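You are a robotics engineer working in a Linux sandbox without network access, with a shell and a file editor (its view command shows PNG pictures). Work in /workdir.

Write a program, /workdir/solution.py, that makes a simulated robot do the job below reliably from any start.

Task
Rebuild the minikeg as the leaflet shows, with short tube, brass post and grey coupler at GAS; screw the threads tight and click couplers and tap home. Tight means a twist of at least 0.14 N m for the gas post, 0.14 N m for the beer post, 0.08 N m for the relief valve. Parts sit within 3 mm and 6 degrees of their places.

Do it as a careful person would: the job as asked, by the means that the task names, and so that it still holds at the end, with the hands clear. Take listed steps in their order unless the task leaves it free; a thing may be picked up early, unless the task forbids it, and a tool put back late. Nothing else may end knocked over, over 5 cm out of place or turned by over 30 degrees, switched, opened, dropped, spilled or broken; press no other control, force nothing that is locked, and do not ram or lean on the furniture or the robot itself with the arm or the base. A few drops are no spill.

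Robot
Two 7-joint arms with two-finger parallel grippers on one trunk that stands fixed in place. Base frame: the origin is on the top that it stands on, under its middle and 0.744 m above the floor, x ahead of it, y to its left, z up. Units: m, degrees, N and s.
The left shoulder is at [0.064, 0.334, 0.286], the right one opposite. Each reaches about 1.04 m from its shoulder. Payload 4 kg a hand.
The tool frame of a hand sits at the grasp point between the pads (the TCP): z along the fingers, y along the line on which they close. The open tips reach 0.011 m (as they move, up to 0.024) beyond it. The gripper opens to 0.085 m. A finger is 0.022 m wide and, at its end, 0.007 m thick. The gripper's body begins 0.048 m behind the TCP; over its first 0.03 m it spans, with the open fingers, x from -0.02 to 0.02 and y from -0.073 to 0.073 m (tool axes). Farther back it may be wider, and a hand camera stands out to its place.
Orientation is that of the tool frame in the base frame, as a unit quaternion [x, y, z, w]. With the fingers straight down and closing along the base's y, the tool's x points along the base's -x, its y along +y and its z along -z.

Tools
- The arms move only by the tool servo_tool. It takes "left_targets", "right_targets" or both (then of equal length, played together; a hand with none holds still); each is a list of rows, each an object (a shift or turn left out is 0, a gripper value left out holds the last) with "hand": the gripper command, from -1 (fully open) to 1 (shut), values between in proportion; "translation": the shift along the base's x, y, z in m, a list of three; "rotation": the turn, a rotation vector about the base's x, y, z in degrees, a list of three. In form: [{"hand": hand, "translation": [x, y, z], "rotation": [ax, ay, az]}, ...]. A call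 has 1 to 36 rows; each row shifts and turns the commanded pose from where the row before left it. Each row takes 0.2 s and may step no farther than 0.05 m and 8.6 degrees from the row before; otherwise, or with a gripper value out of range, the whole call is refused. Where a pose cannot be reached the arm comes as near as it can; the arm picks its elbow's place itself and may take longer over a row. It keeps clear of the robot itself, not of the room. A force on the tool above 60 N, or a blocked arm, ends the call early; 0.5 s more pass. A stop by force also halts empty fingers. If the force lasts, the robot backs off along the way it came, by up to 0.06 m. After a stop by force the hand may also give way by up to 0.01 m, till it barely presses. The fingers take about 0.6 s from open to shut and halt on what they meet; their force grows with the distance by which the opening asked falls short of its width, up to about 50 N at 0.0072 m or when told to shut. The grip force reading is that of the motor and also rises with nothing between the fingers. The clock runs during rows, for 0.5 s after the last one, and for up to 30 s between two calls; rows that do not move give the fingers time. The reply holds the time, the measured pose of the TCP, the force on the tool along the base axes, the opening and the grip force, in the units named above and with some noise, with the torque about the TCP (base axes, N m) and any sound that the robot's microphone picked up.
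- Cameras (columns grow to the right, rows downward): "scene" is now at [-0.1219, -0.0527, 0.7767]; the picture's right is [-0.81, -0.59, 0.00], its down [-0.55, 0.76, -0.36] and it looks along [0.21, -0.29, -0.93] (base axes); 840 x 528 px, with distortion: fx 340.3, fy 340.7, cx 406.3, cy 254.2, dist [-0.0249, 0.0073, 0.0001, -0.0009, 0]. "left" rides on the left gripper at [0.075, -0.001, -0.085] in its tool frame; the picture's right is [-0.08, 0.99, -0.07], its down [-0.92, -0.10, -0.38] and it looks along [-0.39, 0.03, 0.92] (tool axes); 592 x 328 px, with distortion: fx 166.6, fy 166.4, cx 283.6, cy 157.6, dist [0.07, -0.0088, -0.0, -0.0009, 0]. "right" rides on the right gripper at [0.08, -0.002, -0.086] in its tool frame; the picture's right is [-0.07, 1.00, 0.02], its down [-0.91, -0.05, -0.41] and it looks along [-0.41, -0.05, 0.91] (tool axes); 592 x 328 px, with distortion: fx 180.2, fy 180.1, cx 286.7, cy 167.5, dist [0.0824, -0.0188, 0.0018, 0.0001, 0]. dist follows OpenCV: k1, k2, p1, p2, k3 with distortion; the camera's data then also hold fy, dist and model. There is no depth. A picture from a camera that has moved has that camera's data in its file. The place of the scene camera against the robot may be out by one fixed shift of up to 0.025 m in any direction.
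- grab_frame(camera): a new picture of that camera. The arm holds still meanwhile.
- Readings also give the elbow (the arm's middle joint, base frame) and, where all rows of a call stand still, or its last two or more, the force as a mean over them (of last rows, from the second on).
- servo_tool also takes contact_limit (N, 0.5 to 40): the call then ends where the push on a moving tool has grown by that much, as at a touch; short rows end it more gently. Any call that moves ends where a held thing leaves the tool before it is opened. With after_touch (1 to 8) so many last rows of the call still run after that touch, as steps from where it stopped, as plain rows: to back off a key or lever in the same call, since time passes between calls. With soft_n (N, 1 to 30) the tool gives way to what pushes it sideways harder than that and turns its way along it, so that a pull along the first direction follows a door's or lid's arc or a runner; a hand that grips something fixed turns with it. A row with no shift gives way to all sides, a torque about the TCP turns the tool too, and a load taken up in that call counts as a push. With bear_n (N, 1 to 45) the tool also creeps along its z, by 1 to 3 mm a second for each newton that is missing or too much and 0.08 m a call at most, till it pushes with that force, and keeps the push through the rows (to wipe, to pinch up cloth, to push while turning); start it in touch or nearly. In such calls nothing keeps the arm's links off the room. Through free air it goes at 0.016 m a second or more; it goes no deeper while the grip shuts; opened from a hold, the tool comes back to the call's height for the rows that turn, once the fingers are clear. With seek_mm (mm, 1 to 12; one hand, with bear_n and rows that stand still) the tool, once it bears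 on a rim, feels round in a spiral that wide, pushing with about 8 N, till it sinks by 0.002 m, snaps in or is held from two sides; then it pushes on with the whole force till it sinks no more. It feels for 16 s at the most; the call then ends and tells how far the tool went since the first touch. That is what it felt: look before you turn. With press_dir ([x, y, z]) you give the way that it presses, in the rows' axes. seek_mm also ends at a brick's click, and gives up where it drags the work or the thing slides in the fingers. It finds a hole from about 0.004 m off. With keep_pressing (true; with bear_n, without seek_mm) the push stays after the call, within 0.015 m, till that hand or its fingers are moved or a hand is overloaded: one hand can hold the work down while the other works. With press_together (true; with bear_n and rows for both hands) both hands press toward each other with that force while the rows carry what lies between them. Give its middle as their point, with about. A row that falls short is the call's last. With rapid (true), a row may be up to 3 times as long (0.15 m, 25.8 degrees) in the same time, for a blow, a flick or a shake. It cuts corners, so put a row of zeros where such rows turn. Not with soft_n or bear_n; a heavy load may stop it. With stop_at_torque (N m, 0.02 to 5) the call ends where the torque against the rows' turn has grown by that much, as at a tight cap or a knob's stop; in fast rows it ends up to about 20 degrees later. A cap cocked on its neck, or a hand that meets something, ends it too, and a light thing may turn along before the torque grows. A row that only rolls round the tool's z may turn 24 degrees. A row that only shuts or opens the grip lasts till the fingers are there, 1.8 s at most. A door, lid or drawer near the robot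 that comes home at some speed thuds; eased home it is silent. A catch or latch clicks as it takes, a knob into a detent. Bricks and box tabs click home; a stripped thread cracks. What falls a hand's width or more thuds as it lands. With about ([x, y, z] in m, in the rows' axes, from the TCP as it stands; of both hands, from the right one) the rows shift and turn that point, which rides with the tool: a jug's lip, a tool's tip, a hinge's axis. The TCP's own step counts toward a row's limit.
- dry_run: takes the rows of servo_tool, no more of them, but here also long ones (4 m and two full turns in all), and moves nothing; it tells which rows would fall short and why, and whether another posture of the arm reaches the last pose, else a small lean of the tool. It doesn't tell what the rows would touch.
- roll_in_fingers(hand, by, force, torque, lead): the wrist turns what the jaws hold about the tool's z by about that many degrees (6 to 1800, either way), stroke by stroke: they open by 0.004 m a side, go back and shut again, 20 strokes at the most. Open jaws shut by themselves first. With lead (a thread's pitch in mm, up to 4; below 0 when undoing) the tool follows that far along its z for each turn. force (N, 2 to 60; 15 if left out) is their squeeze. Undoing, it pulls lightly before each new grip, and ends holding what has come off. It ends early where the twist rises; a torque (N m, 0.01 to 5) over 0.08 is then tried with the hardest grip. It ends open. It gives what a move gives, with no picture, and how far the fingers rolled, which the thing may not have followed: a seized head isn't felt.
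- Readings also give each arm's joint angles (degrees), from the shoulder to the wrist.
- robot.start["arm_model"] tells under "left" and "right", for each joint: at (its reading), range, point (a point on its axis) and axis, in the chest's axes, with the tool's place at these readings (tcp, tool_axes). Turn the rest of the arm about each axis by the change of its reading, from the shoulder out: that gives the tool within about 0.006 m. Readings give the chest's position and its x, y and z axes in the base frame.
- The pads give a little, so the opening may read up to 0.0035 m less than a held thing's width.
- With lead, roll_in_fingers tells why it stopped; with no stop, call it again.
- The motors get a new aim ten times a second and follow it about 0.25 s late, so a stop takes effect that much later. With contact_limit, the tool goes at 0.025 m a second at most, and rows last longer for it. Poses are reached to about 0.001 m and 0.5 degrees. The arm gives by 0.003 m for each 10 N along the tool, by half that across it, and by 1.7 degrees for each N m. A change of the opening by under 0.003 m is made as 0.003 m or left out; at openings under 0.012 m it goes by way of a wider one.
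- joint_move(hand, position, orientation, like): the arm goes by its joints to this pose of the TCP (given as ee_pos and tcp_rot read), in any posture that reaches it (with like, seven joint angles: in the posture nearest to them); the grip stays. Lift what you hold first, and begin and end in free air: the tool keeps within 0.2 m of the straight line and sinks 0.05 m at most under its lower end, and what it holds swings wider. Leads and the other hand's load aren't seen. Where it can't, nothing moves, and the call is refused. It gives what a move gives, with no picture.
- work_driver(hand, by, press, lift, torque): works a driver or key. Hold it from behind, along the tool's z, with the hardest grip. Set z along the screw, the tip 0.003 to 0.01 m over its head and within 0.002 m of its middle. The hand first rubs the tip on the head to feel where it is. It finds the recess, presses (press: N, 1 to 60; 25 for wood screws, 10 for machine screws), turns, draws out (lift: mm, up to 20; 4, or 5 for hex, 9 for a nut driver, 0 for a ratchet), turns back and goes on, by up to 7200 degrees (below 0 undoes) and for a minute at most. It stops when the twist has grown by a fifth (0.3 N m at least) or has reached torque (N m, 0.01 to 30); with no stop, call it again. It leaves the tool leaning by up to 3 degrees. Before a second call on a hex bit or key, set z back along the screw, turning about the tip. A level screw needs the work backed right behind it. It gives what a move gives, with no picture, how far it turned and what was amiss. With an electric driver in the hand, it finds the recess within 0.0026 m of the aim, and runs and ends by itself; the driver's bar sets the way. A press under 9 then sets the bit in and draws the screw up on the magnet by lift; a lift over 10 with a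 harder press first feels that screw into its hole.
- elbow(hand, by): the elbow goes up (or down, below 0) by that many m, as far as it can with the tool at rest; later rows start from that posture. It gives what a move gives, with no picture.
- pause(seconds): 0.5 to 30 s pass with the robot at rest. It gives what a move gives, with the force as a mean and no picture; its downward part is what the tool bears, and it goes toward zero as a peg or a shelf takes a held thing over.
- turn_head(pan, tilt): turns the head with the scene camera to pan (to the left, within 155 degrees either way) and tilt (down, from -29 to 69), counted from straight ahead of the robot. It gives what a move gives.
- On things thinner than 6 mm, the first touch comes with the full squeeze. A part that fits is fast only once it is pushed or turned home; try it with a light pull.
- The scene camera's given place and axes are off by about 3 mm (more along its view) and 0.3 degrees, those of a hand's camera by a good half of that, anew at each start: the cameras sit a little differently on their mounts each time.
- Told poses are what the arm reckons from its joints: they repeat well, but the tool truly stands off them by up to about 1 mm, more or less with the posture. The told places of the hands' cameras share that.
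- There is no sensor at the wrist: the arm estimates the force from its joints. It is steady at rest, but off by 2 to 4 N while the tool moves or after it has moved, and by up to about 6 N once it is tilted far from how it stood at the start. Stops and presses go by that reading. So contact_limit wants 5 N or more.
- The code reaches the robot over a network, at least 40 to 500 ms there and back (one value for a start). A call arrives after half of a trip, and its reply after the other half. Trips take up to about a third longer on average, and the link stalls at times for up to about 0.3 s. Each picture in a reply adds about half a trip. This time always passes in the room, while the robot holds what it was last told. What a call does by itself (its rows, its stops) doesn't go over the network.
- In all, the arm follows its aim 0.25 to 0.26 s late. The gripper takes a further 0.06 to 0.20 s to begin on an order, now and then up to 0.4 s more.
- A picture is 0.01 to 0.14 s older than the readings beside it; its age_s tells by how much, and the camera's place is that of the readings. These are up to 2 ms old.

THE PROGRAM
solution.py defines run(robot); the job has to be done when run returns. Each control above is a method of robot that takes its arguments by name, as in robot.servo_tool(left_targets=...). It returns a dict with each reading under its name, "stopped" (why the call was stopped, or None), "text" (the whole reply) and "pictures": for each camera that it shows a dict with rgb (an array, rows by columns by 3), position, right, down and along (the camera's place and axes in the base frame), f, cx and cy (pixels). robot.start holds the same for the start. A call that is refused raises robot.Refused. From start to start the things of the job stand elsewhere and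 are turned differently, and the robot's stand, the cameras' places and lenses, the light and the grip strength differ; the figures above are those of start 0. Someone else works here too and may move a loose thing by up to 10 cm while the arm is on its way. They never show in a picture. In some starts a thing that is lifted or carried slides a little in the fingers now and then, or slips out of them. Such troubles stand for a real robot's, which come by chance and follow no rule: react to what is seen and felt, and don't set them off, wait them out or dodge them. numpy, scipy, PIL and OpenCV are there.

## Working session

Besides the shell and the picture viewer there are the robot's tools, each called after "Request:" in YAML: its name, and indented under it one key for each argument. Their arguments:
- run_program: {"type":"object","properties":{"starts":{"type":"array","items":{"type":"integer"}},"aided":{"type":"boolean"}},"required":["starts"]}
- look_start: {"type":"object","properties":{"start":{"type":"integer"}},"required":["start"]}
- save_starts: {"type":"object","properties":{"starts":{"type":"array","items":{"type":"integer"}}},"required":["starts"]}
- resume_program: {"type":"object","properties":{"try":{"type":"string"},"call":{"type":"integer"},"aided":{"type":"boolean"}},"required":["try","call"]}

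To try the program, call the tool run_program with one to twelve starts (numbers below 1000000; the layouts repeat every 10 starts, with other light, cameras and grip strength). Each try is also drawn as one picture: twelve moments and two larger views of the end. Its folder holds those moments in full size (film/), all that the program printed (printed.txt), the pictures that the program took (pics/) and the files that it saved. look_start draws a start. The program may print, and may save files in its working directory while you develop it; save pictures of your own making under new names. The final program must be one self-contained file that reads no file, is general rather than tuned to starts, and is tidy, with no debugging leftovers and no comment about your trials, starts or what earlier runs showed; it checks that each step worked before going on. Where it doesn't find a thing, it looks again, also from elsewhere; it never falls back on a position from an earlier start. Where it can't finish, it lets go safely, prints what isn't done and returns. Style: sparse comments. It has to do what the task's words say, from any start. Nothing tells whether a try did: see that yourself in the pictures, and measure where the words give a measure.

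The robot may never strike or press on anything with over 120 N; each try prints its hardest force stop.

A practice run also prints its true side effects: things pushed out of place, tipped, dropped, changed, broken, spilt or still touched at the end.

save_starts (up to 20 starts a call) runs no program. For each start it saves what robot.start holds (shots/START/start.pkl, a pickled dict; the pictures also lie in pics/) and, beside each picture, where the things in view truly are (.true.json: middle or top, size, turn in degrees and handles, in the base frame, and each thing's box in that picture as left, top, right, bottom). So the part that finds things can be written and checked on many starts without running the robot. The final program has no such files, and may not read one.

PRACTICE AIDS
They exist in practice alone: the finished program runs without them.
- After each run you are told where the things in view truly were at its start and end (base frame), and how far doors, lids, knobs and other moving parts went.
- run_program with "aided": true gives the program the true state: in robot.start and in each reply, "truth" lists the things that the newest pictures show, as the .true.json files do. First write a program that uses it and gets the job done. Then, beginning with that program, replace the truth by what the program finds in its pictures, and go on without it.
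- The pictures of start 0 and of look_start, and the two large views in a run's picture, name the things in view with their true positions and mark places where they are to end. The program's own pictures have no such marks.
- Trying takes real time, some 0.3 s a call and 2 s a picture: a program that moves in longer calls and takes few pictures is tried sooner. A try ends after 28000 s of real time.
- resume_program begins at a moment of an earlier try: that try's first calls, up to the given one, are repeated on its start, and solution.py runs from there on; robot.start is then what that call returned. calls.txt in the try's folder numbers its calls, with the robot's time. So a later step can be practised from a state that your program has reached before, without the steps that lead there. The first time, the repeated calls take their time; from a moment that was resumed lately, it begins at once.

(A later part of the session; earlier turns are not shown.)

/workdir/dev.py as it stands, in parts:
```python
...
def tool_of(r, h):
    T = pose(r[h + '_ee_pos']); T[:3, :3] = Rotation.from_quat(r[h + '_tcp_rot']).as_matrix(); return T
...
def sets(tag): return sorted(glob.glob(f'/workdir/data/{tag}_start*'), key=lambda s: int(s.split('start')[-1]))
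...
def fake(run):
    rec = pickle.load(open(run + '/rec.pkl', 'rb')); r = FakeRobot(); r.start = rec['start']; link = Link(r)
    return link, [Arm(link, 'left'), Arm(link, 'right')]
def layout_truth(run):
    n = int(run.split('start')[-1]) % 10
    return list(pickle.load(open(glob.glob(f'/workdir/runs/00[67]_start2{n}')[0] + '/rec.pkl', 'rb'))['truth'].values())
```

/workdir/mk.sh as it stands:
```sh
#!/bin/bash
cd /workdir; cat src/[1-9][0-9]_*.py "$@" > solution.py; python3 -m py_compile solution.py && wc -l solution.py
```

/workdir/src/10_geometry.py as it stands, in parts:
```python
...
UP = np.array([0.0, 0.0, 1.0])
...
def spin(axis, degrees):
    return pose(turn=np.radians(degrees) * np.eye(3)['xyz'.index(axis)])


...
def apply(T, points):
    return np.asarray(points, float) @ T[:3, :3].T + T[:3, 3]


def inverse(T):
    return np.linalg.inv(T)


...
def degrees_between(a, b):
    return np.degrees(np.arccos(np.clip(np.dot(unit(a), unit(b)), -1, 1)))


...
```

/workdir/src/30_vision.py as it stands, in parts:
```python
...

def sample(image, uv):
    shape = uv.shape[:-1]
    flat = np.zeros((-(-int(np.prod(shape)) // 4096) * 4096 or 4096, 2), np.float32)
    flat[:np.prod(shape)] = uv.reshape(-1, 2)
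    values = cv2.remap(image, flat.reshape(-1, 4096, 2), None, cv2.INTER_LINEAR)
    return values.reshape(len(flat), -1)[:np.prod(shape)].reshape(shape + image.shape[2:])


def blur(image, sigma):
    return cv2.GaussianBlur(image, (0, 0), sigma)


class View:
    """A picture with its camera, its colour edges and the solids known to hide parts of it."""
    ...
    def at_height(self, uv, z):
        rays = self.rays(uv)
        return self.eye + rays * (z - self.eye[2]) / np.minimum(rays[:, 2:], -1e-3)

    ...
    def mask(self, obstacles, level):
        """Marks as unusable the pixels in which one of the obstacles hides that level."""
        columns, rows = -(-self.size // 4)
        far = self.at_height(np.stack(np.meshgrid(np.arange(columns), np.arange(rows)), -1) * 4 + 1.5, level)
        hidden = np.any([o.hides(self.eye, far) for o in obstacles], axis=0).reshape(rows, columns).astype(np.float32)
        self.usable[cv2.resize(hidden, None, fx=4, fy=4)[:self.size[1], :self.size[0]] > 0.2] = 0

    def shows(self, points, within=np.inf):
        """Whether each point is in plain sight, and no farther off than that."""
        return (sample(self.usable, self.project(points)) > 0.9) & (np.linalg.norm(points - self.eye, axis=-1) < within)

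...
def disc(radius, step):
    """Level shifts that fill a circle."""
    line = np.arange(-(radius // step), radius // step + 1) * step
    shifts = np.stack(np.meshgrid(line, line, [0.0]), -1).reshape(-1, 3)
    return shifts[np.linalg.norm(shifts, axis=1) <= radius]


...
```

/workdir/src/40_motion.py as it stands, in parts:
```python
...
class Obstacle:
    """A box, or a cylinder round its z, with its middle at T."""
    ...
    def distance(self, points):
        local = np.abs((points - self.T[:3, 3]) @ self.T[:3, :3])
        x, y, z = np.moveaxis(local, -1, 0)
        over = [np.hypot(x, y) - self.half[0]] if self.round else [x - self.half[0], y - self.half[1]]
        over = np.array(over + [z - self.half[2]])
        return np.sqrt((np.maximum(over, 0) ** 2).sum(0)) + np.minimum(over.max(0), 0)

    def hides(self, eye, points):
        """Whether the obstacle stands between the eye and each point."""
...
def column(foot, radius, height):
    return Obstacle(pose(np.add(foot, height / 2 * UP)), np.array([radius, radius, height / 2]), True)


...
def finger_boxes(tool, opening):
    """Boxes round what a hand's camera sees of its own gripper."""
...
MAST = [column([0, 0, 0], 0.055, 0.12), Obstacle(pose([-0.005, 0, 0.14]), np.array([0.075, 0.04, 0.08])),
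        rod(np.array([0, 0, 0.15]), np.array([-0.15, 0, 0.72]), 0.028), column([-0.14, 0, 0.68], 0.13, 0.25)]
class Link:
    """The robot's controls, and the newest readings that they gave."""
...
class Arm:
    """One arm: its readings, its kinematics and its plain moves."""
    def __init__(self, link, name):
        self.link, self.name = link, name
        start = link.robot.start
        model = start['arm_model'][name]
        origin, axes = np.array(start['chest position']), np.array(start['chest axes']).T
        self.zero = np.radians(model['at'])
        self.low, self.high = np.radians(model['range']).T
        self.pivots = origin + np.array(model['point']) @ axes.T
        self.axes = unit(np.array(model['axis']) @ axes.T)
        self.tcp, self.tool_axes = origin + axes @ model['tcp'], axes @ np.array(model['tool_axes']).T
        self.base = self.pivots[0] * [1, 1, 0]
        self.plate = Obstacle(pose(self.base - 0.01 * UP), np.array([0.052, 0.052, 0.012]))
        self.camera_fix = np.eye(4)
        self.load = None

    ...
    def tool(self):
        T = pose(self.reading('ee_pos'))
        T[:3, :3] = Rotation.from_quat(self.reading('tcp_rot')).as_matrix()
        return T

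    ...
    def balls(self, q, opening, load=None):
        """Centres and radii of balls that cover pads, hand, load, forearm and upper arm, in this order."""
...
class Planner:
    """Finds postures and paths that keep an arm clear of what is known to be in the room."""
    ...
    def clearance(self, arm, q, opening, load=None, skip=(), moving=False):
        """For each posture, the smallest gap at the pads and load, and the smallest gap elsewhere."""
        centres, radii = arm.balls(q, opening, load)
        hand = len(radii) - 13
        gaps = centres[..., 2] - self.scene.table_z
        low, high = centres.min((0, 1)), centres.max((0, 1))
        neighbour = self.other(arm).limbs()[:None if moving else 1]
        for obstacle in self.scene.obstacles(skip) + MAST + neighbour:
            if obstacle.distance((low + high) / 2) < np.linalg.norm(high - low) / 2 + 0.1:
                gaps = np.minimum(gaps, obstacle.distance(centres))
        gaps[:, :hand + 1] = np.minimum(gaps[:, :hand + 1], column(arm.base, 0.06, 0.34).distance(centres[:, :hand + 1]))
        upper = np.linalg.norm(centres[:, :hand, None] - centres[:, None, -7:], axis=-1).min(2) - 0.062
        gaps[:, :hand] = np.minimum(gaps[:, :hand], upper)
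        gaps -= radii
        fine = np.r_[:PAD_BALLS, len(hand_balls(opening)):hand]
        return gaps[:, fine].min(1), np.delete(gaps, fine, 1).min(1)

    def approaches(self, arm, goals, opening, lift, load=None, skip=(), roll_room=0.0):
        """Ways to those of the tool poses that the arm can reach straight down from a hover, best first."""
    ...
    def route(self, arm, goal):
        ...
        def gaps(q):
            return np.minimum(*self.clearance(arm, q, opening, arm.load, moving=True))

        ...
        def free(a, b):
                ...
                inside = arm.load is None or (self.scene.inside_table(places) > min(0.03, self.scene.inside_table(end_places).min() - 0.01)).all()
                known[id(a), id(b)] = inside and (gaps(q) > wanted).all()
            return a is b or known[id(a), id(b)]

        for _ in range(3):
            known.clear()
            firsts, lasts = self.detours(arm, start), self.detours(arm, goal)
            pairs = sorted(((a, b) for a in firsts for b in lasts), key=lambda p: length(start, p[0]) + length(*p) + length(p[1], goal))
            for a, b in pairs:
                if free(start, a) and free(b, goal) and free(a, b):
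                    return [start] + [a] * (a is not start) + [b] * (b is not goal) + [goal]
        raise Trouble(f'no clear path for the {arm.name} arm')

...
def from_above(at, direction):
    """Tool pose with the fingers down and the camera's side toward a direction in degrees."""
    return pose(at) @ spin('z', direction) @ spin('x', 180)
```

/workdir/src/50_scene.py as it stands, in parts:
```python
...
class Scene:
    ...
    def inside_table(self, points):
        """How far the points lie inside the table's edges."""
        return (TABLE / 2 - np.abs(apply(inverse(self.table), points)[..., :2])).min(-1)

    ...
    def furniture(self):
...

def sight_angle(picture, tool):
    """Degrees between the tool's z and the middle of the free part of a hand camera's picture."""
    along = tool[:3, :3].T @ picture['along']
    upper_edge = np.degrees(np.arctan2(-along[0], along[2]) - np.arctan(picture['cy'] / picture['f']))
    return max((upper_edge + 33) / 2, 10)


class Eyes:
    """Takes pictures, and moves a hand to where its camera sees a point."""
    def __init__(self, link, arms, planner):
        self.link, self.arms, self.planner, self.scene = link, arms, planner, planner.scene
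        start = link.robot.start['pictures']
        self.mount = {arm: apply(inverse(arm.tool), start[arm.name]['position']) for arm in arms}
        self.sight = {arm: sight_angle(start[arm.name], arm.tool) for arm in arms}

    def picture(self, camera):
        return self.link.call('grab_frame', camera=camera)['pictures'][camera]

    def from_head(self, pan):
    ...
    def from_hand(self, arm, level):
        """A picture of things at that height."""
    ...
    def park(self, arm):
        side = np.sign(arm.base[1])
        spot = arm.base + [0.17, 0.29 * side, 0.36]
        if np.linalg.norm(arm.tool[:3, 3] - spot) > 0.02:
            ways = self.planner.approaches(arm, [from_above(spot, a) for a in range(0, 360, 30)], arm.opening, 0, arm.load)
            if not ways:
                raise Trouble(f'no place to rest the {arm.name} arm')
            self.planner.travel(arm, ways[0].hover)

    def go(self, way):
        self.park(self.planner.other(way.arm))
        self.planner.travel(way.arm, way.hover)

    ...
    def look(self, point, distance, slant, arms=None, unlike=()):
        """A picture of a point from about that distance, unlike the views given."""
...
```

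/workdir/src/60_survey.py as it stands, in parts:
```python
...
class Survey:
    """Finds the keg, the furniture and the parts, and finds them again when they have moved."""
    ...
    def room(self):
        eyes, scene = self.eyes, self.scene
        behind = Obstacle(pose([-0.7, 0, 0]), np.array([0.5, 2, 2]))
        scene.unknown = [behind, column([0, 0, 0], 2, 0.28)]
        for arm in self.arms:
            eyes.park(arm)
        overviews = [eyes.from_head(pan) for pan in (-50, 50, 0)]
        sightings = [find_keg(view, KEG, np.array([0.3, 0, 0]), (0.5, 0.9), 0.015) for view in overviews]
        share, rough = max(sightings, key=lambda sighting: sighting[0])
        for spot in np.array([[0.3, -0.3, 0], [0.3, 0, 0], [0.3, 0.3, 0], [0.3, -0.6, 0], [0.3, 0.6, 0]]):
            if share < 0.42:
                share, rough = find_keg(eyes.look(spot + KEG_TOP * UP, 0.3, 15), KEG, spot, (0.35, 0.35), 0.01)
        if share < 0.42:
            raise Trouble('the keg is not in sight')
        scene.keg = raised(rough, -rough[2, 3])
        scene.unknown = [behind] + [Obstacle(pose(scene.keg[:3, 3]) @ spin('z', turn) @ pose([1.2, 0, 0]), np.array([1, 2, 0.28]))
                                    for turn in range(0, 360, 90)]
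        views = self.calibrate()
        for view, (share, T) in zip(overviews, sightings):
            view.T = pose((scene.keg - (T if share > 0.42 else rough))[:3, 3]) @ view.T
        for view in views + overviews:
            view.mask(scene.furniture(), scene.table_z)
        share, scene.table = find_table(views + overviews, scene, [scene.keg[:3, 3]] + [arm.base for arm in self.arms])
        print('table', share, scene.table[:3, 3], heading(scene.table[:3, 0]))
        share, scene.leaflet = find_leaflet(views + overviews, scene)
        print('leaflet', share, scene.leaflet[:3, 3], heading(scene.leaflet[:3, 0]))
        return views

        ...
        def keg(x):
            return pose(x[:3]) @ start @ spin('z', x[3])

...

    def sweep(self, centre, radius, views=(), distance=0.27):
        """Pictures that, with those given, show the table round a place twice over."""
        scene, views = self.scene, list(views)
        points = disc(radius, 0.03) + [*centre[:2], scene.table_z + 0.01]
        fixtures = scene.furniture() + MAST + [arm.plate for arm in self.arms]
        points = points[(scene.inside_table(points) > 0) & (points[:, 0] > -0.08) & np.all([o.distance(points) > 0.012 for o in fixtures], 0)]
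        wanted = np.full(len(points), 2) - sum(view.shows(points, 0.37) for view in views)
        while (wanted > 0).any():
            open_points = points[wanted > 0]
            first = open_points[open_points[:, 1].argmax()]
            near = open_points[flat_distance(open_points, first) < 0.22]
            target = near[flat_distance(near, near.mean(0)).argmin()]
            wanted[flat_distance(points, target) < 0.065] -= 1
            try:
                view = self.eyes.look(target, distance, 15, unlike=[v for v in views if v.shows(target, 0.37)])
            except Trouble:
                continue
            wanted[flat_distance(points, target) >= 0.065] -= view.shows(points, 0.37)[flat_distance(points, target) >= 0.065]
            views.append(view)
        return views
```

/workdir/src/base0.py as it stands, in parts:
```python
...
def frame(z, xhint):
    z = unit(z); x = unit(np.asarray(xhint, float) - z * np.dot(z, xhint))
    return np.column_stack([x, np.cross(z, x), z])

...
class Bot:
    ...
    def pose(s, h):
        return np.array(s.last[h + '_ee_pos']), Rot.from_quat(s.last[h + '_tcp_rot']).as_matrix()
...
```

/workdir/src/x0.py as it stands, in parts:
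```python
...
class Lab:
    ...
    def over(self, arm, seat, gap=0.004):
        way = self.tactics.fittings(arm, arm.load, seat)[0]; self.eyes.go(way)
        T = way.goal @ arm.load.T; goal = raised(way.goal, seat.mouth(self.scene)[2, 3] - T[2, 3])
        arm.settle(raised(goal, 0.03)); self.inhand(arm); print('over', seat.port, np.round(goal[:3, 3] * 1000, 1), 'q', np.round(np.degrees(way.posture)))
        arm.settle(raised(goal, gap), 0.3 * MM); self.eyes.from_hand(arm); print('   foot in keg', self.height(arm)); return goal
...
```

```bash
cd /workdir; cat > t16.py <<'E'
from dev import *
import time
for run in sets('013'):
    link, arms = fake(run); scene = Scene(); planner = Planner(arms, scene)
    behind = Obstacle(pose([-0.7, 0, 0]), np.array([0.5, 2, 2]))
    print(run[-2:], end=' ')
    for arm in arms:
        c, r = arm.balls(arm.joints, arm.opening)
        print(arm.name, arm.tool[:3,3], 'low', (c[0,:,2]-r).min().round(3), (c[0,:,2]-r).argmin()-len(r), 'back', (c[0,:,0]-r).min().round(3), end=' | ')
    print()
E
python3 t16.py; cat runs/014_start38/printed.txt | tail -20
```

```text
t0 left [ 0.46 -0.07  0.4 ] low 0.271 -1 back 0.029 | right [ 0.39 -0.51  0.38] low 0.283 -1 back 0.007 | 
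t1 left [ 0.46 -0.    0.4 ] low 0.275 -1 back 0.026 | right [ 0.46 -0.55  0.3 ] low 0.279 -1 back 0.021 | 
t2 left [ 0.45 -0.08  0.27] low 0.261 -33 back 0.028 | right [ 0.41 -0.63  0.29] low 0.28 -1 back 0.014 | 
t3 left [ 0.46 -0.01  0.4 ] low 0.275 -1 back 0.025 | right [ 0.35 -0.49  0.37] low 0.284 -1 back -0.001 | 
t4 left [ 0.46 -0.06  0.37] low 0.273 -1 back 0.026 | right [ 0.4  -0.44  0.33] low 0.279 -1 back 0.019 | 
t5 left [ 0.54 -0.    0.3 ] low 0.269 -1 back 0.035 | right [ 0.47 -0.58  0.31] low 0.278 -1 back 0.023 | 
t6 left [ 0.45 -0.07  0.4 ] low 0.271 -1 back 0.028 | right [ 0.43 -0.46  0.35] low 0.281 -1 back 0.017 | 
t7 left [ 0.45 -0.09  0.32] low 0.272 -1 back 0.027 | right [ 0.4  -0.48  0.35] low 0.283 -1 back 0.009 | 
t8 left [ 0.54 -0.02  0.29] low 0.268 -1 back 0.035 | right [ 0.42 -0.54  0.38] low 0.281 -1 back 0.015 | 
t9 left [ 0.46 -0.06  0.4 ] low 0.272 -1 back 0.028 | right [ 0.38 -0.5   0.4 ] low 0.284 -1 back 0.006 | 
10 left [ 0.46 -0.06  0.4 ] low 0.272 -1 back 0.027 | right [ 0.37 -0.51  0.37] low 0.284 -1 back 0.005 | 
13 left [ 0.46 -0.06  0.39] low 0.272 -1 back 0.028 | right [ 0.42 -0.49  0.36] low 0.282 -1 back 0.014 | 
  File "<frozen runpy>", line 88, in _run_code
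  File "solution.py", line 1447, in run
    try: collect(robot)
         ~~~~~~~^^^^^^^
  File "solution.py", line 1452, in collect
    REC['tag'] = 'keg'; views = survey.room(); print('room', link.readings['clock'], len(views), np.round(scene.keg[:3, 3] * 1000, 1))
                                ~~~~~~~~~~~^^
  File "solution.py", line 1184, in room
    eyes.park(arm)
    ~~~~~~~~~^^^^^
  File "solution.py", line 941, in park
    self.planner.travel(arm, ways[0].hover)
    ~~~~~~~~~~~~~~~~~~~^^^^^^^^^^^^^^^^^^^^
  File "solution.py", line 800, in travel
    path = self.route(arm, goal)
  File "solution.py", line 797, in route
    raise Trouble(f'no clear path for the {arm.name} arm')
<run_path>.Trouble: no clear path for the left arm
```

View /workdir/start0/pics/000_scene.png

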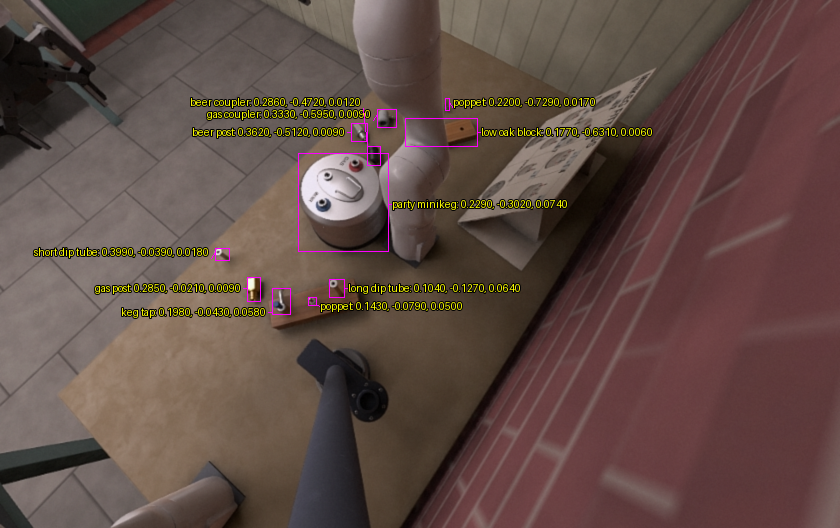

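```bash
cd /workdir; python3 - <<'E'
import re
p='src/40_motion.py'; s=open(p).read()
s=s.replace("return gaps[:, fine].min(1), np.delete(gaps, fine, 1).min(1)","return gaps[:, fine].min(1), np.delete(gaps[:, :-2], fine, 1).min(1)")
open(p,'w').write(s)
E
cat > t16.py <<'E'
from dev import *
import time
class Sim(FakeRobot):
    def joint_move(self, hand, position, orientation, like):
        self.t += np.abs(np.array(like) - self.link.readings[hand + '_joint angles']).max() / 17 + 1
        return {'stopped': None, hand + '_ee_pos': position, hand + '_tcp_rot': orientation, hand + '_joint angles': like}
for run in sets('013'):
    rec = pickle.load(open(run + '/rec.pkl', 'rb')); r = Sim(); r.start = rec['start']; link = r.link = Link(r); r.t = 0
    arms = [Arm(link, 'left'), Arm(link, 'right')]; scene = Scene(); planner = Planner(arms, scene); eyes = Eyes(link, arms, planner)
    behind = Obstacle(pose([-0.7, 0, 0]), np.array([0.5, 2, 2]))
    scene.unknown = [behind, column([0, 0, 0], 2, 0.26)]
    print(run[-2:], end=' ')
    try:
        for arm in arms: eyes.park(arm)
        print(r.t, end=' ')
        K=[t for t in layout_truth(run) if 'minikeg' in t['name']][0]; scene.keg=pose([*K['centre'][:2],0])@spin('z',K['yaw'])
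        scene.unknown = [behind] + [Obstacle(pose(scene.keg[:3, 3]) @ spin('z', turn) @ pose([1.2, 0, 0]), np.array([1, 2, 0.28])) for turn in range(0, 360, 90)]
        class V: pass
        def fh(arm, level):
            v = V(); v.eye = apply(arm.tool, eyes.mount[arm]); return v
        eyes.from_hand = fh
        for arm in arms:
            taken = []
            for slant in (15, 15, 35, 35):
                p = scene.keg[:3, 3] + 0.16 * UP
                try: taken.append(eyes.look(p, 0.18, slant, [arm], taken)); print(arm.name[0], round(np.linalg.norm(taken[-1].eye - p), 2), round(degrees_between(taken[-1].eye - p, UP)), end='; ')
                except Trouble as e: print(e, end='; ')
        print(round(r.t))
    except Trouble as e: print(e)
E
time python3 t16.py
```

```text
t0 14.436211071321809 l 0.18 15; l 0.18 15; l 0.18 35; l 0.18 35; r 0.18 15; r 0.18 15; r 0.18 35; r 0.18 35; 84
t1 13.734818968336533 l 0.18 15; l 0.18 15; l 0.18 35; l 0.18 35; r 0.18 15; r 0.18 15; r 0.18 35; r 0.18 35; 74
t2 13.02255329156688 l 0.18 15; l 0.18 15; l 0.18 35; l 0.18 35; r 0.18 15; r 0.18 15; r 0.18 35; r 0.18 35; 72
t3 13.782577761382305 l 0.18 15; l 0.18 15; l 0.18 35; l 0.18 35; r 0.18 15; r 0.18 15; r 0.18 35; r 0.18 35; 73
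t4 18.505131577381512 l 0.18 15; l 0.18 15; l 0.18 35; l 0.18 35; r 0.18 15; r 0.18 15; r 0.18 35; r 0.18 35; 80
t5 12.206146932725982 l 0.18 15; l 0.18 15; l 0.18 35; l 0.18 35; r 0.18 15; r 0.18 15; r 0.18 35; r 0.18 35; 73
t6 16.46409599440343 l 0.18 15; l 0.18 15; l 0.18 35; l 0.18 35; r 0.18 15; r 0.18 15; r 0.18 35; r 0.18 35; 76
t7 15.30515822641572 l 0.18 15; l 0.18 15; l 0.18 35; l 0.18 35; r 0.18 15; r 0.18 15; r 0.18 35; r 0.18 35; 75
t8 14.058731236277296 l 0.18 15; l 0.18 15; l 0.18 35; l 0.18 35; r 0.18 15; r 0.18 15; r 0.18 35; r 0.18 35; 77
t9 14.805876449108949 l 0.18 15; l 0.18 15; l 0.18 35; l 0.18 35; r 0.18 15; r 0.18 15; r 0.18 35; r 0.18 35; 84
10 14.634066432323667 l 0.18 15; l 0.18 15; l 0.18 35; l 0.18 35; r 0.18 15; r 0.18 15; r 0.18 35; r 0.18 35; 88
13 15.435085647794704 l 0.18 15; l 0.18 15; l 0.18 35; l 0.18 35; r 0.18 15; r 0.18 15; r 0.18 35; r 0.18 35; 79
real	0m4.692s
user	0m4.810s
sys	0m0.068s
```

```bash
cd /workdir; sed -i 's/column(\[0, 0, 0\], 2, 0.28)\]/column([0, 0, 0], 2, 0.26)]/' src/60_survey.py; ./mk.sh src/rec.py src/e5.py
```

```text
1470 solution.py
```

Request:
run_program:
  starts: [38,33]
  aided: true

```text
start 38: the program crashed; ended at 94 s after 39 calls; force stops 0; side effects: none; picture: runs/015_start38/film.png
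truly, at the start (base frame, m): party minikeg middle [0.29, -0.29, 0.075], turned -22.0 degrees; poppet middle [0.336, -0.583, 0.018], turned 178.0 degrees; long dip tube middle [0.226, -0.065, 0.065], turned -52.0 degrees; poppet middle [0.223, -0.003, 0.051], turned 152.0 degrees; gas post middle [0.465, -0.489, 0.01], turned -64.0 degrees; gas coupler middle [0.392, -0.602, 0.01], turned 79.0 degrees; beer post middle [0.373, -0.003, 0.01], turned -40.0 degrees; beer coupler middle [0.354, 0.113, 0.013], turned -35.0 degrees; relief valve middle [0.465, -0.605, 0.007], turned -47.0 degrees; keg tap middle [0.239, 0.06, 0.059], turned 94.0 degrees; low oak block middle [0.26, -0.588, 0.007], turned 85.0 degrees; high oak block middle [0.223, -0.003, 0.017], turned 94.0 degrees
truly, at the end (base frame, m): party minikeg middle [0.29, -0.29, 0.075], turned -22.0 degrees; short dip tube middle [0.194, -0.517, 0.019], turned 28.0 degrees; poppet middle [0.336, -0.583, 0.018], turned 178.0 degrees; long dip tube middle [0.226, -0.065, 0.065], turned -52.0 degrees; poppet middle [0.223, -0.003, 0.051], turned 152.0 degrees; gas post middle [0.465, -0.489, 0.01], turned -64.0 degrees; gas coupler middle [0.392, -0.602, 0.01], turned 79.0 degrees; beer post middle [0.373, -0.003, 0.01], turned -40.0 degrees; beer coupler middle [0.354, 0.113, 0.013], turned -35.0 degrees; relief valve middle [0.465, -0.605, 0.007], turned -47.0 degrees; keg tap middle [0.239, 0.06, 0.059], turned 94.0 degrees; high oak block middle [0.223, -0.003, 0.017], turned 94.0 degrees
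table 0.4666521235682226 [ 0.15177419 -0.29936505 -0.00207302] 2.0771915934929597
leaflet 0.5110808778771996 [ 0.15018855 -0.60964693 -0.00190289] 4.213111026377723
room 79.1 8 [ 290.5 -289.1   -1.8]
leaflet error [ 4.  1. -0.]
Traceback (most recent call last):
  File "solution.py", line 1447, in run
    try: collect(robot)
         ~~~~~~~^^^^^^^
  File "solution.py", line 1462, in collect
    REC['tag'] = 'survey'; views = survey.sweep(scene.keg[:3, 3], 0.53); print('survey', link.readings['clock'], len(views))
                                   ~~~~~~~~~~~~^^^^^^^^^^^^^^^^^^^^^^^^
  File "solution.py", line 1253, in sweep
    view = self.eyes.look(target, distance, 15, unlike=[v for v in views if v.shows(target, 0.37)])
                                                                            ~~~~~~~^^^^^^^^^^^^^^
  File "solution.py", line 314, in shows
    return (sample(self.usable, self.project(points)) > 0.9) & (np.linalg.norm(points - self.eye, axis=-1) < within)
            ~~~~~~^^^^^^^^^^^^^^^^^^^^^^^^^^^^^^^^^^^
  File "solution.py", line 233, in sample
    flat[:np.prod(shape)] = uv.reshape(-1, 2)
    ~~~~^^^^^^^^^^^^^^^^^
TypeError: slice indices must be integers or None or have an __index__ method

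start 33: the program crashed; ended at 99 s after 40 calls; force stops 0; side effects: none; picture: runs/015_start33/film.png
truly, at the start (base frame, m): party minikeg middle [0.22, -0.076, 0.077], turned -103.0 degrees; short dip tube middle [0.138, 0.267, 0.021], turned -143.0 degrees; poppet middle [0.162, 0.225, 0.005], turned 93.0 degrees; long dip tube middle [0.221, -0.327, 0.067], turned -170.0 degrees; poppet middle [0.251, -0.381, 0.053], turned 23.0 degrees; gas post middle [0.034, 0.098, 0.012], turned -1.0 degrees; gas coupler middle [0.012, 0.212, 0.012], turned -31.0 degrees; beer post middle [0.007, -0.158, 0.012], turned -6.0 degrees; beer coupler middle [0.133, -0.262, 0.015], turned -6.0 degrees; relief valve middle [0.189, 0.086, 0.009], turned -126.0 degrees; keg tap middle [0.263, -0.445, 0.061], turned -61.0 degrees; leaflet middle [0.487, 0.192, 0.132], turned -90.0 degrees; high oak block middle [0.251, -0.381, 0.019], turned -61.0 degrees
truly, at the end (base frame, m): party minikeg middle [0.22, -0.076, 0.077], turned -103.0 degrees; short dip tube middle [0.138, 0.267, 0.021], turned -143.0 degrees; poppet middle [0.162, 0.225, 0.005], turned 93.0 degrees; long dip tube middle [0.221, -0.327, 0.067], turned -170.0 degrees; poppet middle [0.251, -0.381, 0.053], turned 23.0 degrees; gas post middle [0.034, 0.098, 0.012], turned -1.0 degrees; gas coupler middle [0.012, 0.212, 0.012], turned -31.0 degrees; beer post middle [0.007, -0.158, 0.012], turned -6.0 degrees; beer coupler middle [0.133, -0.262, 0.015], turned -6.0 degrees; relief valve middle [0.189, 0.086, 0.009], turned -126.0 degrees; keg tap middle [0.263, -0.445, 0.061], turned -61.0 degrees; low oak block middle [0.24, 0.185, 0.009], turned -95.0 degrees; leaflet middle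 [0.487, 0.192, 0.132], turned -90.0 degrees; high oak block middle [0.251, -0.381, 0.019], turned -61.0 degrees
table 0.42189268999410545 [ 0.32540305 -0.05022257 -0.00148457] 4.328355903149197
leaflet 0.6645594201449894 [ 0.39207667  0.19235226 -0.00154061] 179.80329853272693
room 75.4 7 [219.8 -76.1  -1.2]
leaflet error [ 2.  0. -0.]
Traceback (most recent call last):
  File "solution.py", line 1447, in run
    try: collect(robot)
         ~~~~~~~^^^^^^^
  File "solution.py", line 1462, in collect
    REC['tag'] = 'survey'; views = survey.sweep(scene.keg[:3, 3], 0.53); print('survey', link.readings['clock'], len(views))
                                   ~~~~~~~~~~~~^^^^^^^^^^^^^^^^^^^^^^^^
  File "solution.py", line 1253, in sweep
    view = self.eyes.look(target, distance, 15, unlike=[v for v in views if v.shows(target, 0.37)])
                                                                            ~~~~~~~^^^^^^^^^^^^^^
  File "solution.py", line 314, in shows
    return (sample(self.usable, self.project(points)) > 0.9) & (np.linalg.norm(points - self.eye, axis=-1) < within)
            ~~~~~~^^^^^^^^^^^^^^^^^^^^^^^^^^^^^^^^^^^
  File "solution.py", line 233, in sample
    flat[:np.prod(shape)] = uv.reshape(-1, 2)
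    ~~~~^^^^^^^^^^^^^^^^^
TypeError: slice indices must be integers or None or have an __index__ method
```

```bash
cd /workdir; python3 - <<'E'
p='src/30_vision.py'; s=open(p).read()
old=s[s.index('def sample'):s.index('def blur')]
new='''def sample(image, uv):
    count = uv.size // 2
    flat = np.zeros(((count // 1024 + 1) * 1024, 2), np.float32)
    flat[:count] = uv.reshape(-1, 2)
    values = cv2.remap(image, flat.reshape(-1, 1024, 2), None, cv2.INTER_LINEAR)
    return values.reshape(len(flat), -1)[:count].reshape(uv.shape[:-1] + image.shape[2:])


'''
s=s.replace(old,new); open(p,'w').write(s)
E
cat >> dev.py <<'E'
class Sim(FakeRobot):
    """kinematic stand-in with dummy pictures"""
    def joint_move(self, hand, position, orientation, like):
        self.t += np.abs(np.array(like) - self.link.readings[hand + '_joint angles']).max() / 17 + 1
        return {'stopped': None, hand + '_ee_pos': position, hand + '_tcp_rot': orientation, hand + '_joint angles': like}
    def grab_frame(self, camera):
        p = dict(self.start['pictures'][camera]); self.t += 0.5; self.n += 1
        if camera != 'scene':
            M = tool_of(self.link.readings, camera) @ inverse(tool_of(self.start, camera))
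            p['position'] = apply(M, p['position'])
            for k in ('right', 'down', 'along'): p[k] = M[:3, :3] @ p[k]
        return {'pictures': {camera: p}, 'stopped': None}
def sim(run):
    rec = pickle.load(open(run + '/rec.pkl', 'rb')); r = Sim(); r.start = rec['start']; link = r.link = Link(r); r.t = r.n = 0
    arms = [Arm(link, 'left'), Arm(link, 'right')]; scene = Scene(); planner = Planner(arms, scene); eyes = Eyes(link, arms, planner)
    if 'scene' in rec: scene.table_z, scene.table, scene.leaflet, scene.keg = rec['scene']
    return r, eyes, rec
E
cat > t16.py <<'E'
from dev import *
import time
for run in ('runs/015_start38', 'runs/015_start33'):
    r, eyes, rec = sim(run); scene = eyes.scene; survey = Survey(eyes); scene.unknown = [column([0, 0, 0], 2, 0.135)]
    t = time.time(); V = survey.sweep(scene.keg[:3, 3], 0.53); print(len(V), r.t, time.time() - t)
    for v in V: print(v.arm.name, v.eye, v.at_height(np.array([[v.centre[0], 100]]), 0))
E
python3 t16.py
```

```text
27 336.96990431275304 190.0585687160492
left [0.17 0.07 0.27] [[0.2  0.09 0.  ]]
left [0.27 0.13 0.27] [[0.24 0.15 0.  ]]
left [0.47 0.17 0.27] [[0.44 0.17 0.  ]]
left [0.47 0.06 0.27] [[0.49 0.09 0.  ]]
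left [ 0.09 -0.11  0.27] [[ 0.09 -0.07  0.  ]]
right [0.04 0.21 0.28] [[-0.06  0.02  0.  ]]
right [-0.07 -0.29  0.31] [[-0.07 -0.01  0.  ]]
right [0.14 0.07 0.33] [[0.   0.07 0.  ]]
right [ 0.48 -0.14  0.27] [[ 0.42 -0.14  0.  ]]
left [ 0.05 -0.14  0.27] [[ 0.05 -0.17  0.  ]]
left [ 0.17 -0.16  0.27] [[ 0.14 -0.16  0.  ]]
right [ 0.41 -0.26  0.27] [[ 0.44 -0.21  0.  ]]
right [-0.14 -0.31  0.33] [[-0.02 -0.37  0.  ]]
right [ 0.44 -0.4   0.27] [[ 0.39 -0.43  0.  ]]
right [ 0.41 -0.51  0.27] [[ 0.41 -0.45  0.  ]]
right [ 0.05 -0.1   0.38] [[ 0.05 -0.44  0.  ]]
right [ 0.05 -0.1   0.38] [[ 0.05 -0.44  0.  ]]
left [-0.07 -0.15  0.28] [[-0.09 -0.32  0.  ]]
right [ 0.38 -0.21  0.38] [[ 0.21 -0.51  0.  ]]
right [ 0.21 -0.53  0.27] [[ 0.18 -0.48  0.  ]]
right [ 0.24 -0.65  0.27] [[ 0.21 -0.6   0.  ]]
right [ 0.23 -0.15  0.31] [[ 0.09 -0.39  0.  ]]
right [ 0.23 -0.15  0.31] [[ 0.09 -0.39  0.  ]]
right [ 0.53 -0.52  0.27] [[ 0.48 -0.55  0.  ]]
right [ 0.57 -0.38  0.27] [[ 0.54 -0.43  0.  ]]
right [-0.07 -0.47  0.33] [[-0.07 -0.61  0.  ]]
right [-0.15 -0.62  0.3 ] [[-0.08 -0.62  0.  ]]
45 453.9097814021153 11.489612579345703
left [0.29 0.27 0.33] [[0.16 0.34 0.  ]]
left [0.29 0.42 0.33] [[0.16 0.34 0.  ]]
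left [0.2  0.16 0.33] [[0.13 0.28 0.  ]]
left [0.17 0.53 0.33] [[0.1 0.4 0. ]]
left [0.4  0.37 0.27] [[0.37 0.31 0.  ]]
left [0.4  0.25 0.27] [[0.37 0.31 0.  ]]
left [0.4  0.4  0.27] [[0.34 0.43 0.  ]]
left [0.08 0.13 0.33] [[0.01 0.25 0.  ]]
left [-0.09  0.16  0.33] [[-0.02  0.28 -0.  ]]
left [-0.17  0.34  0.33] [[-0.02  0.35  0.  ]]
left [-0.02  0.52  0.33] [[-0.02  0.38  0.  ]]
right [ 0.61 -0.23  0.38] [[0.6  0.08 0.  ]]
right [ 0.61 -0.23  0.38] [[0.6  0.08 0.  ]]
left [0.55 0.04 0.39] [[0.64 0.19 0.  ]]
left [0.55 0.04 0.39] [[0.64 0.19 0.  ]]
left [ 0.57 -0.05  0.33] [[0.64 0.07 0.  ]]
left [0.34 0.01 0.27] [[0.31 0.07 0.  ]]
left [0.09 0.01 0.27] [[0.13 0.07 0.  ]]
right [0.01 0.14 0.27] [[0.02 0.1  0.  ]]
left [ 0.1  -0.11  0.27] [[ 0.07 -0.05  0.  ]]
left [-0.03 -0.2   0.33] [[ 0.04 -0.08 -0.  ]]
left [ 0.17 -0.    0.33] [[0.04 0.07 0.  ]]
left [ 0.47 -0.05  0.27] [[ 0.4  -0.05  0.  ]]
left [ 0.39 -0.17  0.33] [[ 0.46 -0.05  0.  ]]
left [ 0.52 -0.13  0.3 ] [[ 0.52 -0.05  0.  ]]
left [ 0.4  -0.05  0.33] [[ 0.55 -0.04  0.  ]]
right [ 0.58 -0.21  0.31] [[0.44 0.   0.  ]]
right [ 0.57 -0.26  0.33] [[ 0.62 -0.16  0.  ]]
right [ 0.51 -0.09  0.33] [[ 0.62 -0.14  0.  ]]
right [ 0.47 -0.14  0.28] [[ 0.67 -0.13  0.  ]]
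right [ 0.61 -0.21  0.28] [[ 0.6  -0.02  0.  ]]
left [ 0.1  -0.19  0.27] [[ 0.16 -0.22  0.  ]]
left [ 0.21 -0.26  0.3 ] [[ 0.13 -0.26  0.  ]]
left [ 0.4  -0.25  0.27] [[ 0.34 -0.29  0.  ]]
right [-0.15 -0.36  0.33] [[-0.05 -0.29  0.  ]]
right [-0.09 -0.19  0.33] [[-0.03 -0.29  0.  ]]
right [ 0.49 -0.31  0.27] [[ 0.45 -0.34  0.  ]]
right [ 0.61 -0.29  0.27] [[ 0.6  -0.33  0.  ]]
right [ 0.57 -0.47  0.33] [[ 0.62 -0.37  0.  ]]
right [ 0.51 -0.14  0.28] [[ 0.68 -0.23  0.  ]]
right [ 0.1  -0.56  0.27] [[ 0.08 -0.52  0.  ]]
right [ 0.25 -0.53  0.33] [[ 0.13 -0.53  0.  ]]
right [-0.02 -0.53  0.27] [[ 0.02 -0.5   0.  ]]
right [ 0.3  -0.62  0.27] [[ 0.32 -0.57  0.  ]]
right [ 0.37 -0.52  0.27] [[ 0.33 -0.55  0.  ]]
```

```bash
cd /workdir; python3 - <<'E'
p='src/60_survey.py'; s=open(p).read()
s=s[:s.index('\n    def sweep')]
open(p,'w').write(s)
p='src/50_scene.py'; s=open(p).read()
s=s.replace('''        self.sight = {arm: sight_angle(start[arm.name], arm.tool) for arm in arms}
''','''        self.sight = {arm: sight_angle(start[arm.name], arm.tool) for arm in arms}
        self.frame = {arm: View(start[arm.name], arm.tool) for arm in arms}
        for arm in arms:
            self.frame[arm].mask(finger_boxes(arm.tool, arm.opening), 0)
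''')
s+='''
    def sweep(self, centre, radius, views=(), least=5):
        """Pictures that, with those given, show the table round a place twice over."""
        scene, views = self.scene, list(views)
        fixtures = scene.furniture() + MAST[:3] + [column(arm.base, 0.05, 0.33) for arm in self.arms]
        points = disc(radius, 0.03) + [*centre[:2], scene.table_z + 0.01]
        points = points[(scene.inside_table(points) > 0.01) & np.all([o.distance(points) > 0.012 for o in fixtures], 0)]
        stations = [from_above(spot + [*centre[:2], scene.table_z + 0.19], a) for spot in disc(radius + 0.1, 0.1) for a in range(0, 360, 60)]
        options = []
        for arm in self.arms:
            for way in self.planner.approaches(arm, stations, arm.opening, 0, arm.load):
                seen = self.frame[arm].shows(apply(self.frame[arm].tool @ inverse(way.goal), points), SWEEP_RANGE)
                for fixture in fixtures:
                    seen[seen] = ~fixture.hides(apply(way.goal, self.mount[arm]), points[seen])
                options.append((way, seen))
        while True:
            wanted = np.maximum(2 - sum((view.shows(points, SWEEP_RANGE) for view in views), np.zeros(len(points))), 0) ** 2
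            options = [(way, seen) for way, seen in options if wanted @ seen >= least]
            if not options:
                return views
            options.sort(key=lambda option: wanted @ option[1] / (1.5 + option[0].cost + self.effort(option[0])))
            way, _ = options.pop()
            try:
                self.go(way)
                views.append(self.from_hand(way.arm, scene.table_z))
            except Trouble:
                options = [option for option in options if option[0].arm is not way.arm or np.abs(option[0].hover - way.hover)[:4].max() > 0.5]

    def effort(self, way):
        """Roughly, the radians that the arms have to turn for a way."""
        other = self.planner.other(way.arm)
        return np.abs(way.hover - way.arm.joints).max() + 3 * np.linalg.norm(other.tool[:3, 3] - other.rest)
'''
s=s.replace('''        side = np.sign(arm.base[1])
        spot = arm.base + [0.17, 0.29 * side, 0.36]
        if np.linalg.norm(arm.tool[:3, 3] - spot) > 0.02:
            ways = self.planner.approaches(arm, [from_above(spot, a)''','''        if np.linalg.norm(arm.tool[:3, 3] - arm.rest) > 0.02:
            ways = self.planner.approaches(arm, [from_above(arm.rest, a)''')
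s=s.replace('''def sight_angle(''','''SWEEP_RANGE = 0.38


def sight_angle(''')
open(p,'w').write(s)
p='src/40_motion.py'; s=open(p).read()
s=s.replace('''        self.plate =''','''        self.rest = self.base + [0.17, 0.29 * np.sign(self.base[1]), 0.36]
        self.plate =''')
s=s.replace('''            for a, b in pairs:
                if free(start, a) and free(b, goal) and free(a, b):
''','''            for a, b in pairs:
                if len(known) < 200 and free(start, a) and free(b, goal) and free(a, b):
''')
open(p,'w').write(s)
E
sed -i 's/survey.sweep(scene.keg\[:3, 3\], 0.53)/eyes.sweep(scene.keg[:3, 3], 0.53, views, 12)/' src/e5.py
cat > t16.py <<'E'
from dev import *
import time
for run in ('runs/015_start38', 'runs/015_start33'):
    r, eyes, rec = sim(run); scene = eyes.scene; survey = Survey(eyes); scene.unknown = [column([0, 0, 0], 2, 0.135)]
    t = time.time(); V = eyes.sweep(scene.keg[:3, 3], 0.53, (), 12); print(len(V), r.t, time.time() - t)
    for v in V: print(v.arm.name, v.eye, v.at_height(np.array([[v.centre[0], 100]]), 0))
E
python3 t16.py
```

```text
15 162.84218835403902 9.895214080810547
left [ 0.31 -0.09  0.28] [[ 0.32 -0.11  0.  ]]
left [ 0.05 -0.12  0.28] [[ 0.04 -0.14  0.  ]]
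right [ 0.21 -0.58  0.27] [[ 0.24 -0.59  0.  ]]
right [ 0.31 -0.58  0.27] [[ 0.34 -0.59  0.  ]]
right [0.23 0.04 0.27] [[0.21 0.07 0.  ]]
right [-0.03 -0.19  0.27] [[-0.06 -0.19  0.  ]]
right [ 0.47 -0.09  0.27] [[ 0.44 -0.09  0.  ]]
right [0.27 0.01 0.27] [[0.24 0.01 0.  ]]
right [ 0.43 -0.56  0.27] [[ 0.41 -0.53  0.  ]]
right [ 0.43 -0.76  0.27] [[ 0.41 -0.73  0.  ]]
right [-0.03 -0.29  0.27] [[-0.06 -0.29  0.  ]]
right [ 0.23 -0.26  0.27] [[ 0.21 -0.23  0.  ]]
right [0.25 0.04 0.27] [[0.26 0.07 0.  ]]
left [-0.05  0.18  0.28] [[-0.06  0.16  0.  ]]
right [ 0.11 -0.48  0.27] [[ 0.14 -0.49  0.  ]]
18 125.59353499528635 3.8257291316986084
left [ 0.35 -0.18  0.27] [[ 0.39 -0.18  0.  ]]
left [ 0.25 -0.28  0.27] [[ 0.29 -0.28  0.  ]]
left [0.19 0.06 0.27] [[0.21 0.1  0.  ]]
left [ 0.05 -0.18  0.27] [[ 0.09 -0.18  0.  ]]
left [ 0.45 -0.18  0.27] [[ 0.49 -0.18  0.  ]]
left [0.29 0.26 0.27] [[0.31 0.3  0.  ]]
right [ 0.28 -0.55  0.27] [[ 0.29 -0.52  0.  ]]
right [ 0.18 -0.55  0.27] [[ 0.19 -0.52  0.  ]]
right [ 0.6  -0.17  0.27] [[ 0.57 -0.18  0.  ]]
right [0.16 0.19 0.27] [[0.15 0.17 0.  ]]
right [ 0.06 -0.11  0.27] [[ 0.05 -0.13  0.  ]]
right [0.3  0.23 0.27] [[0.27 0.22 0.  ]]
right [ 0.56 -0.44  0.27] [[ 0.55 -0.42  0.  ]]
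right [ 0.04 -0.58  0.27] [[ 0.06 -0.57  0.  ]]
left [0.16 0.46 0.27] [[0.13 0.5  0.  ]]
right [ 0.56 -0.14  0.27] [[ 0.55 -0.12  0.  ]]
right [0.06 0.19 0.27] [[0.05 0.17 0.  ]]
right [ 0.5  -0.17  0.27] [[ 0.47 -0.18  0.  ]]
```

```bash
cd /workdir; python3 - <<'E'
p='src/50_scene.py'; s=open(p).read()
s=s.replace('''        while True:
            wanted = np.maximum(2 - sum((view.shows(points, SWEEP_RANGE) for view in views), np.zeros(len(points))), 0) ** 2
''','''        times = sum((view.shows(points, SWEEP_RANGE) for view in views), np.zeros(len(points)))
        while True:
            wanted = np.maximum(2 - times, 0) ** 2
''')
s=s.replace('''            way, _ = options.pop()
''','''            way, seen = options.pop()
''')
s=s.replace('''                views.append(self.from_hand(way.arm, scene.table_z))
''','''                views.append(self.from_hand(way.arm, scene.table_z))
                times += np.maximum(views[-1].shows(points, SWEEP_RANGE), 0.5 * seen)
''')
open(p,'w').write(s)
E
python3 t16.py | grep -v '^[lr]'; ./mk.sh src/rec.py src/e5.py
```

```text
15 163.02183440321969 9.952892065048218
17 118.85932376703616 3.5309767723083496
1488 solution.py
```

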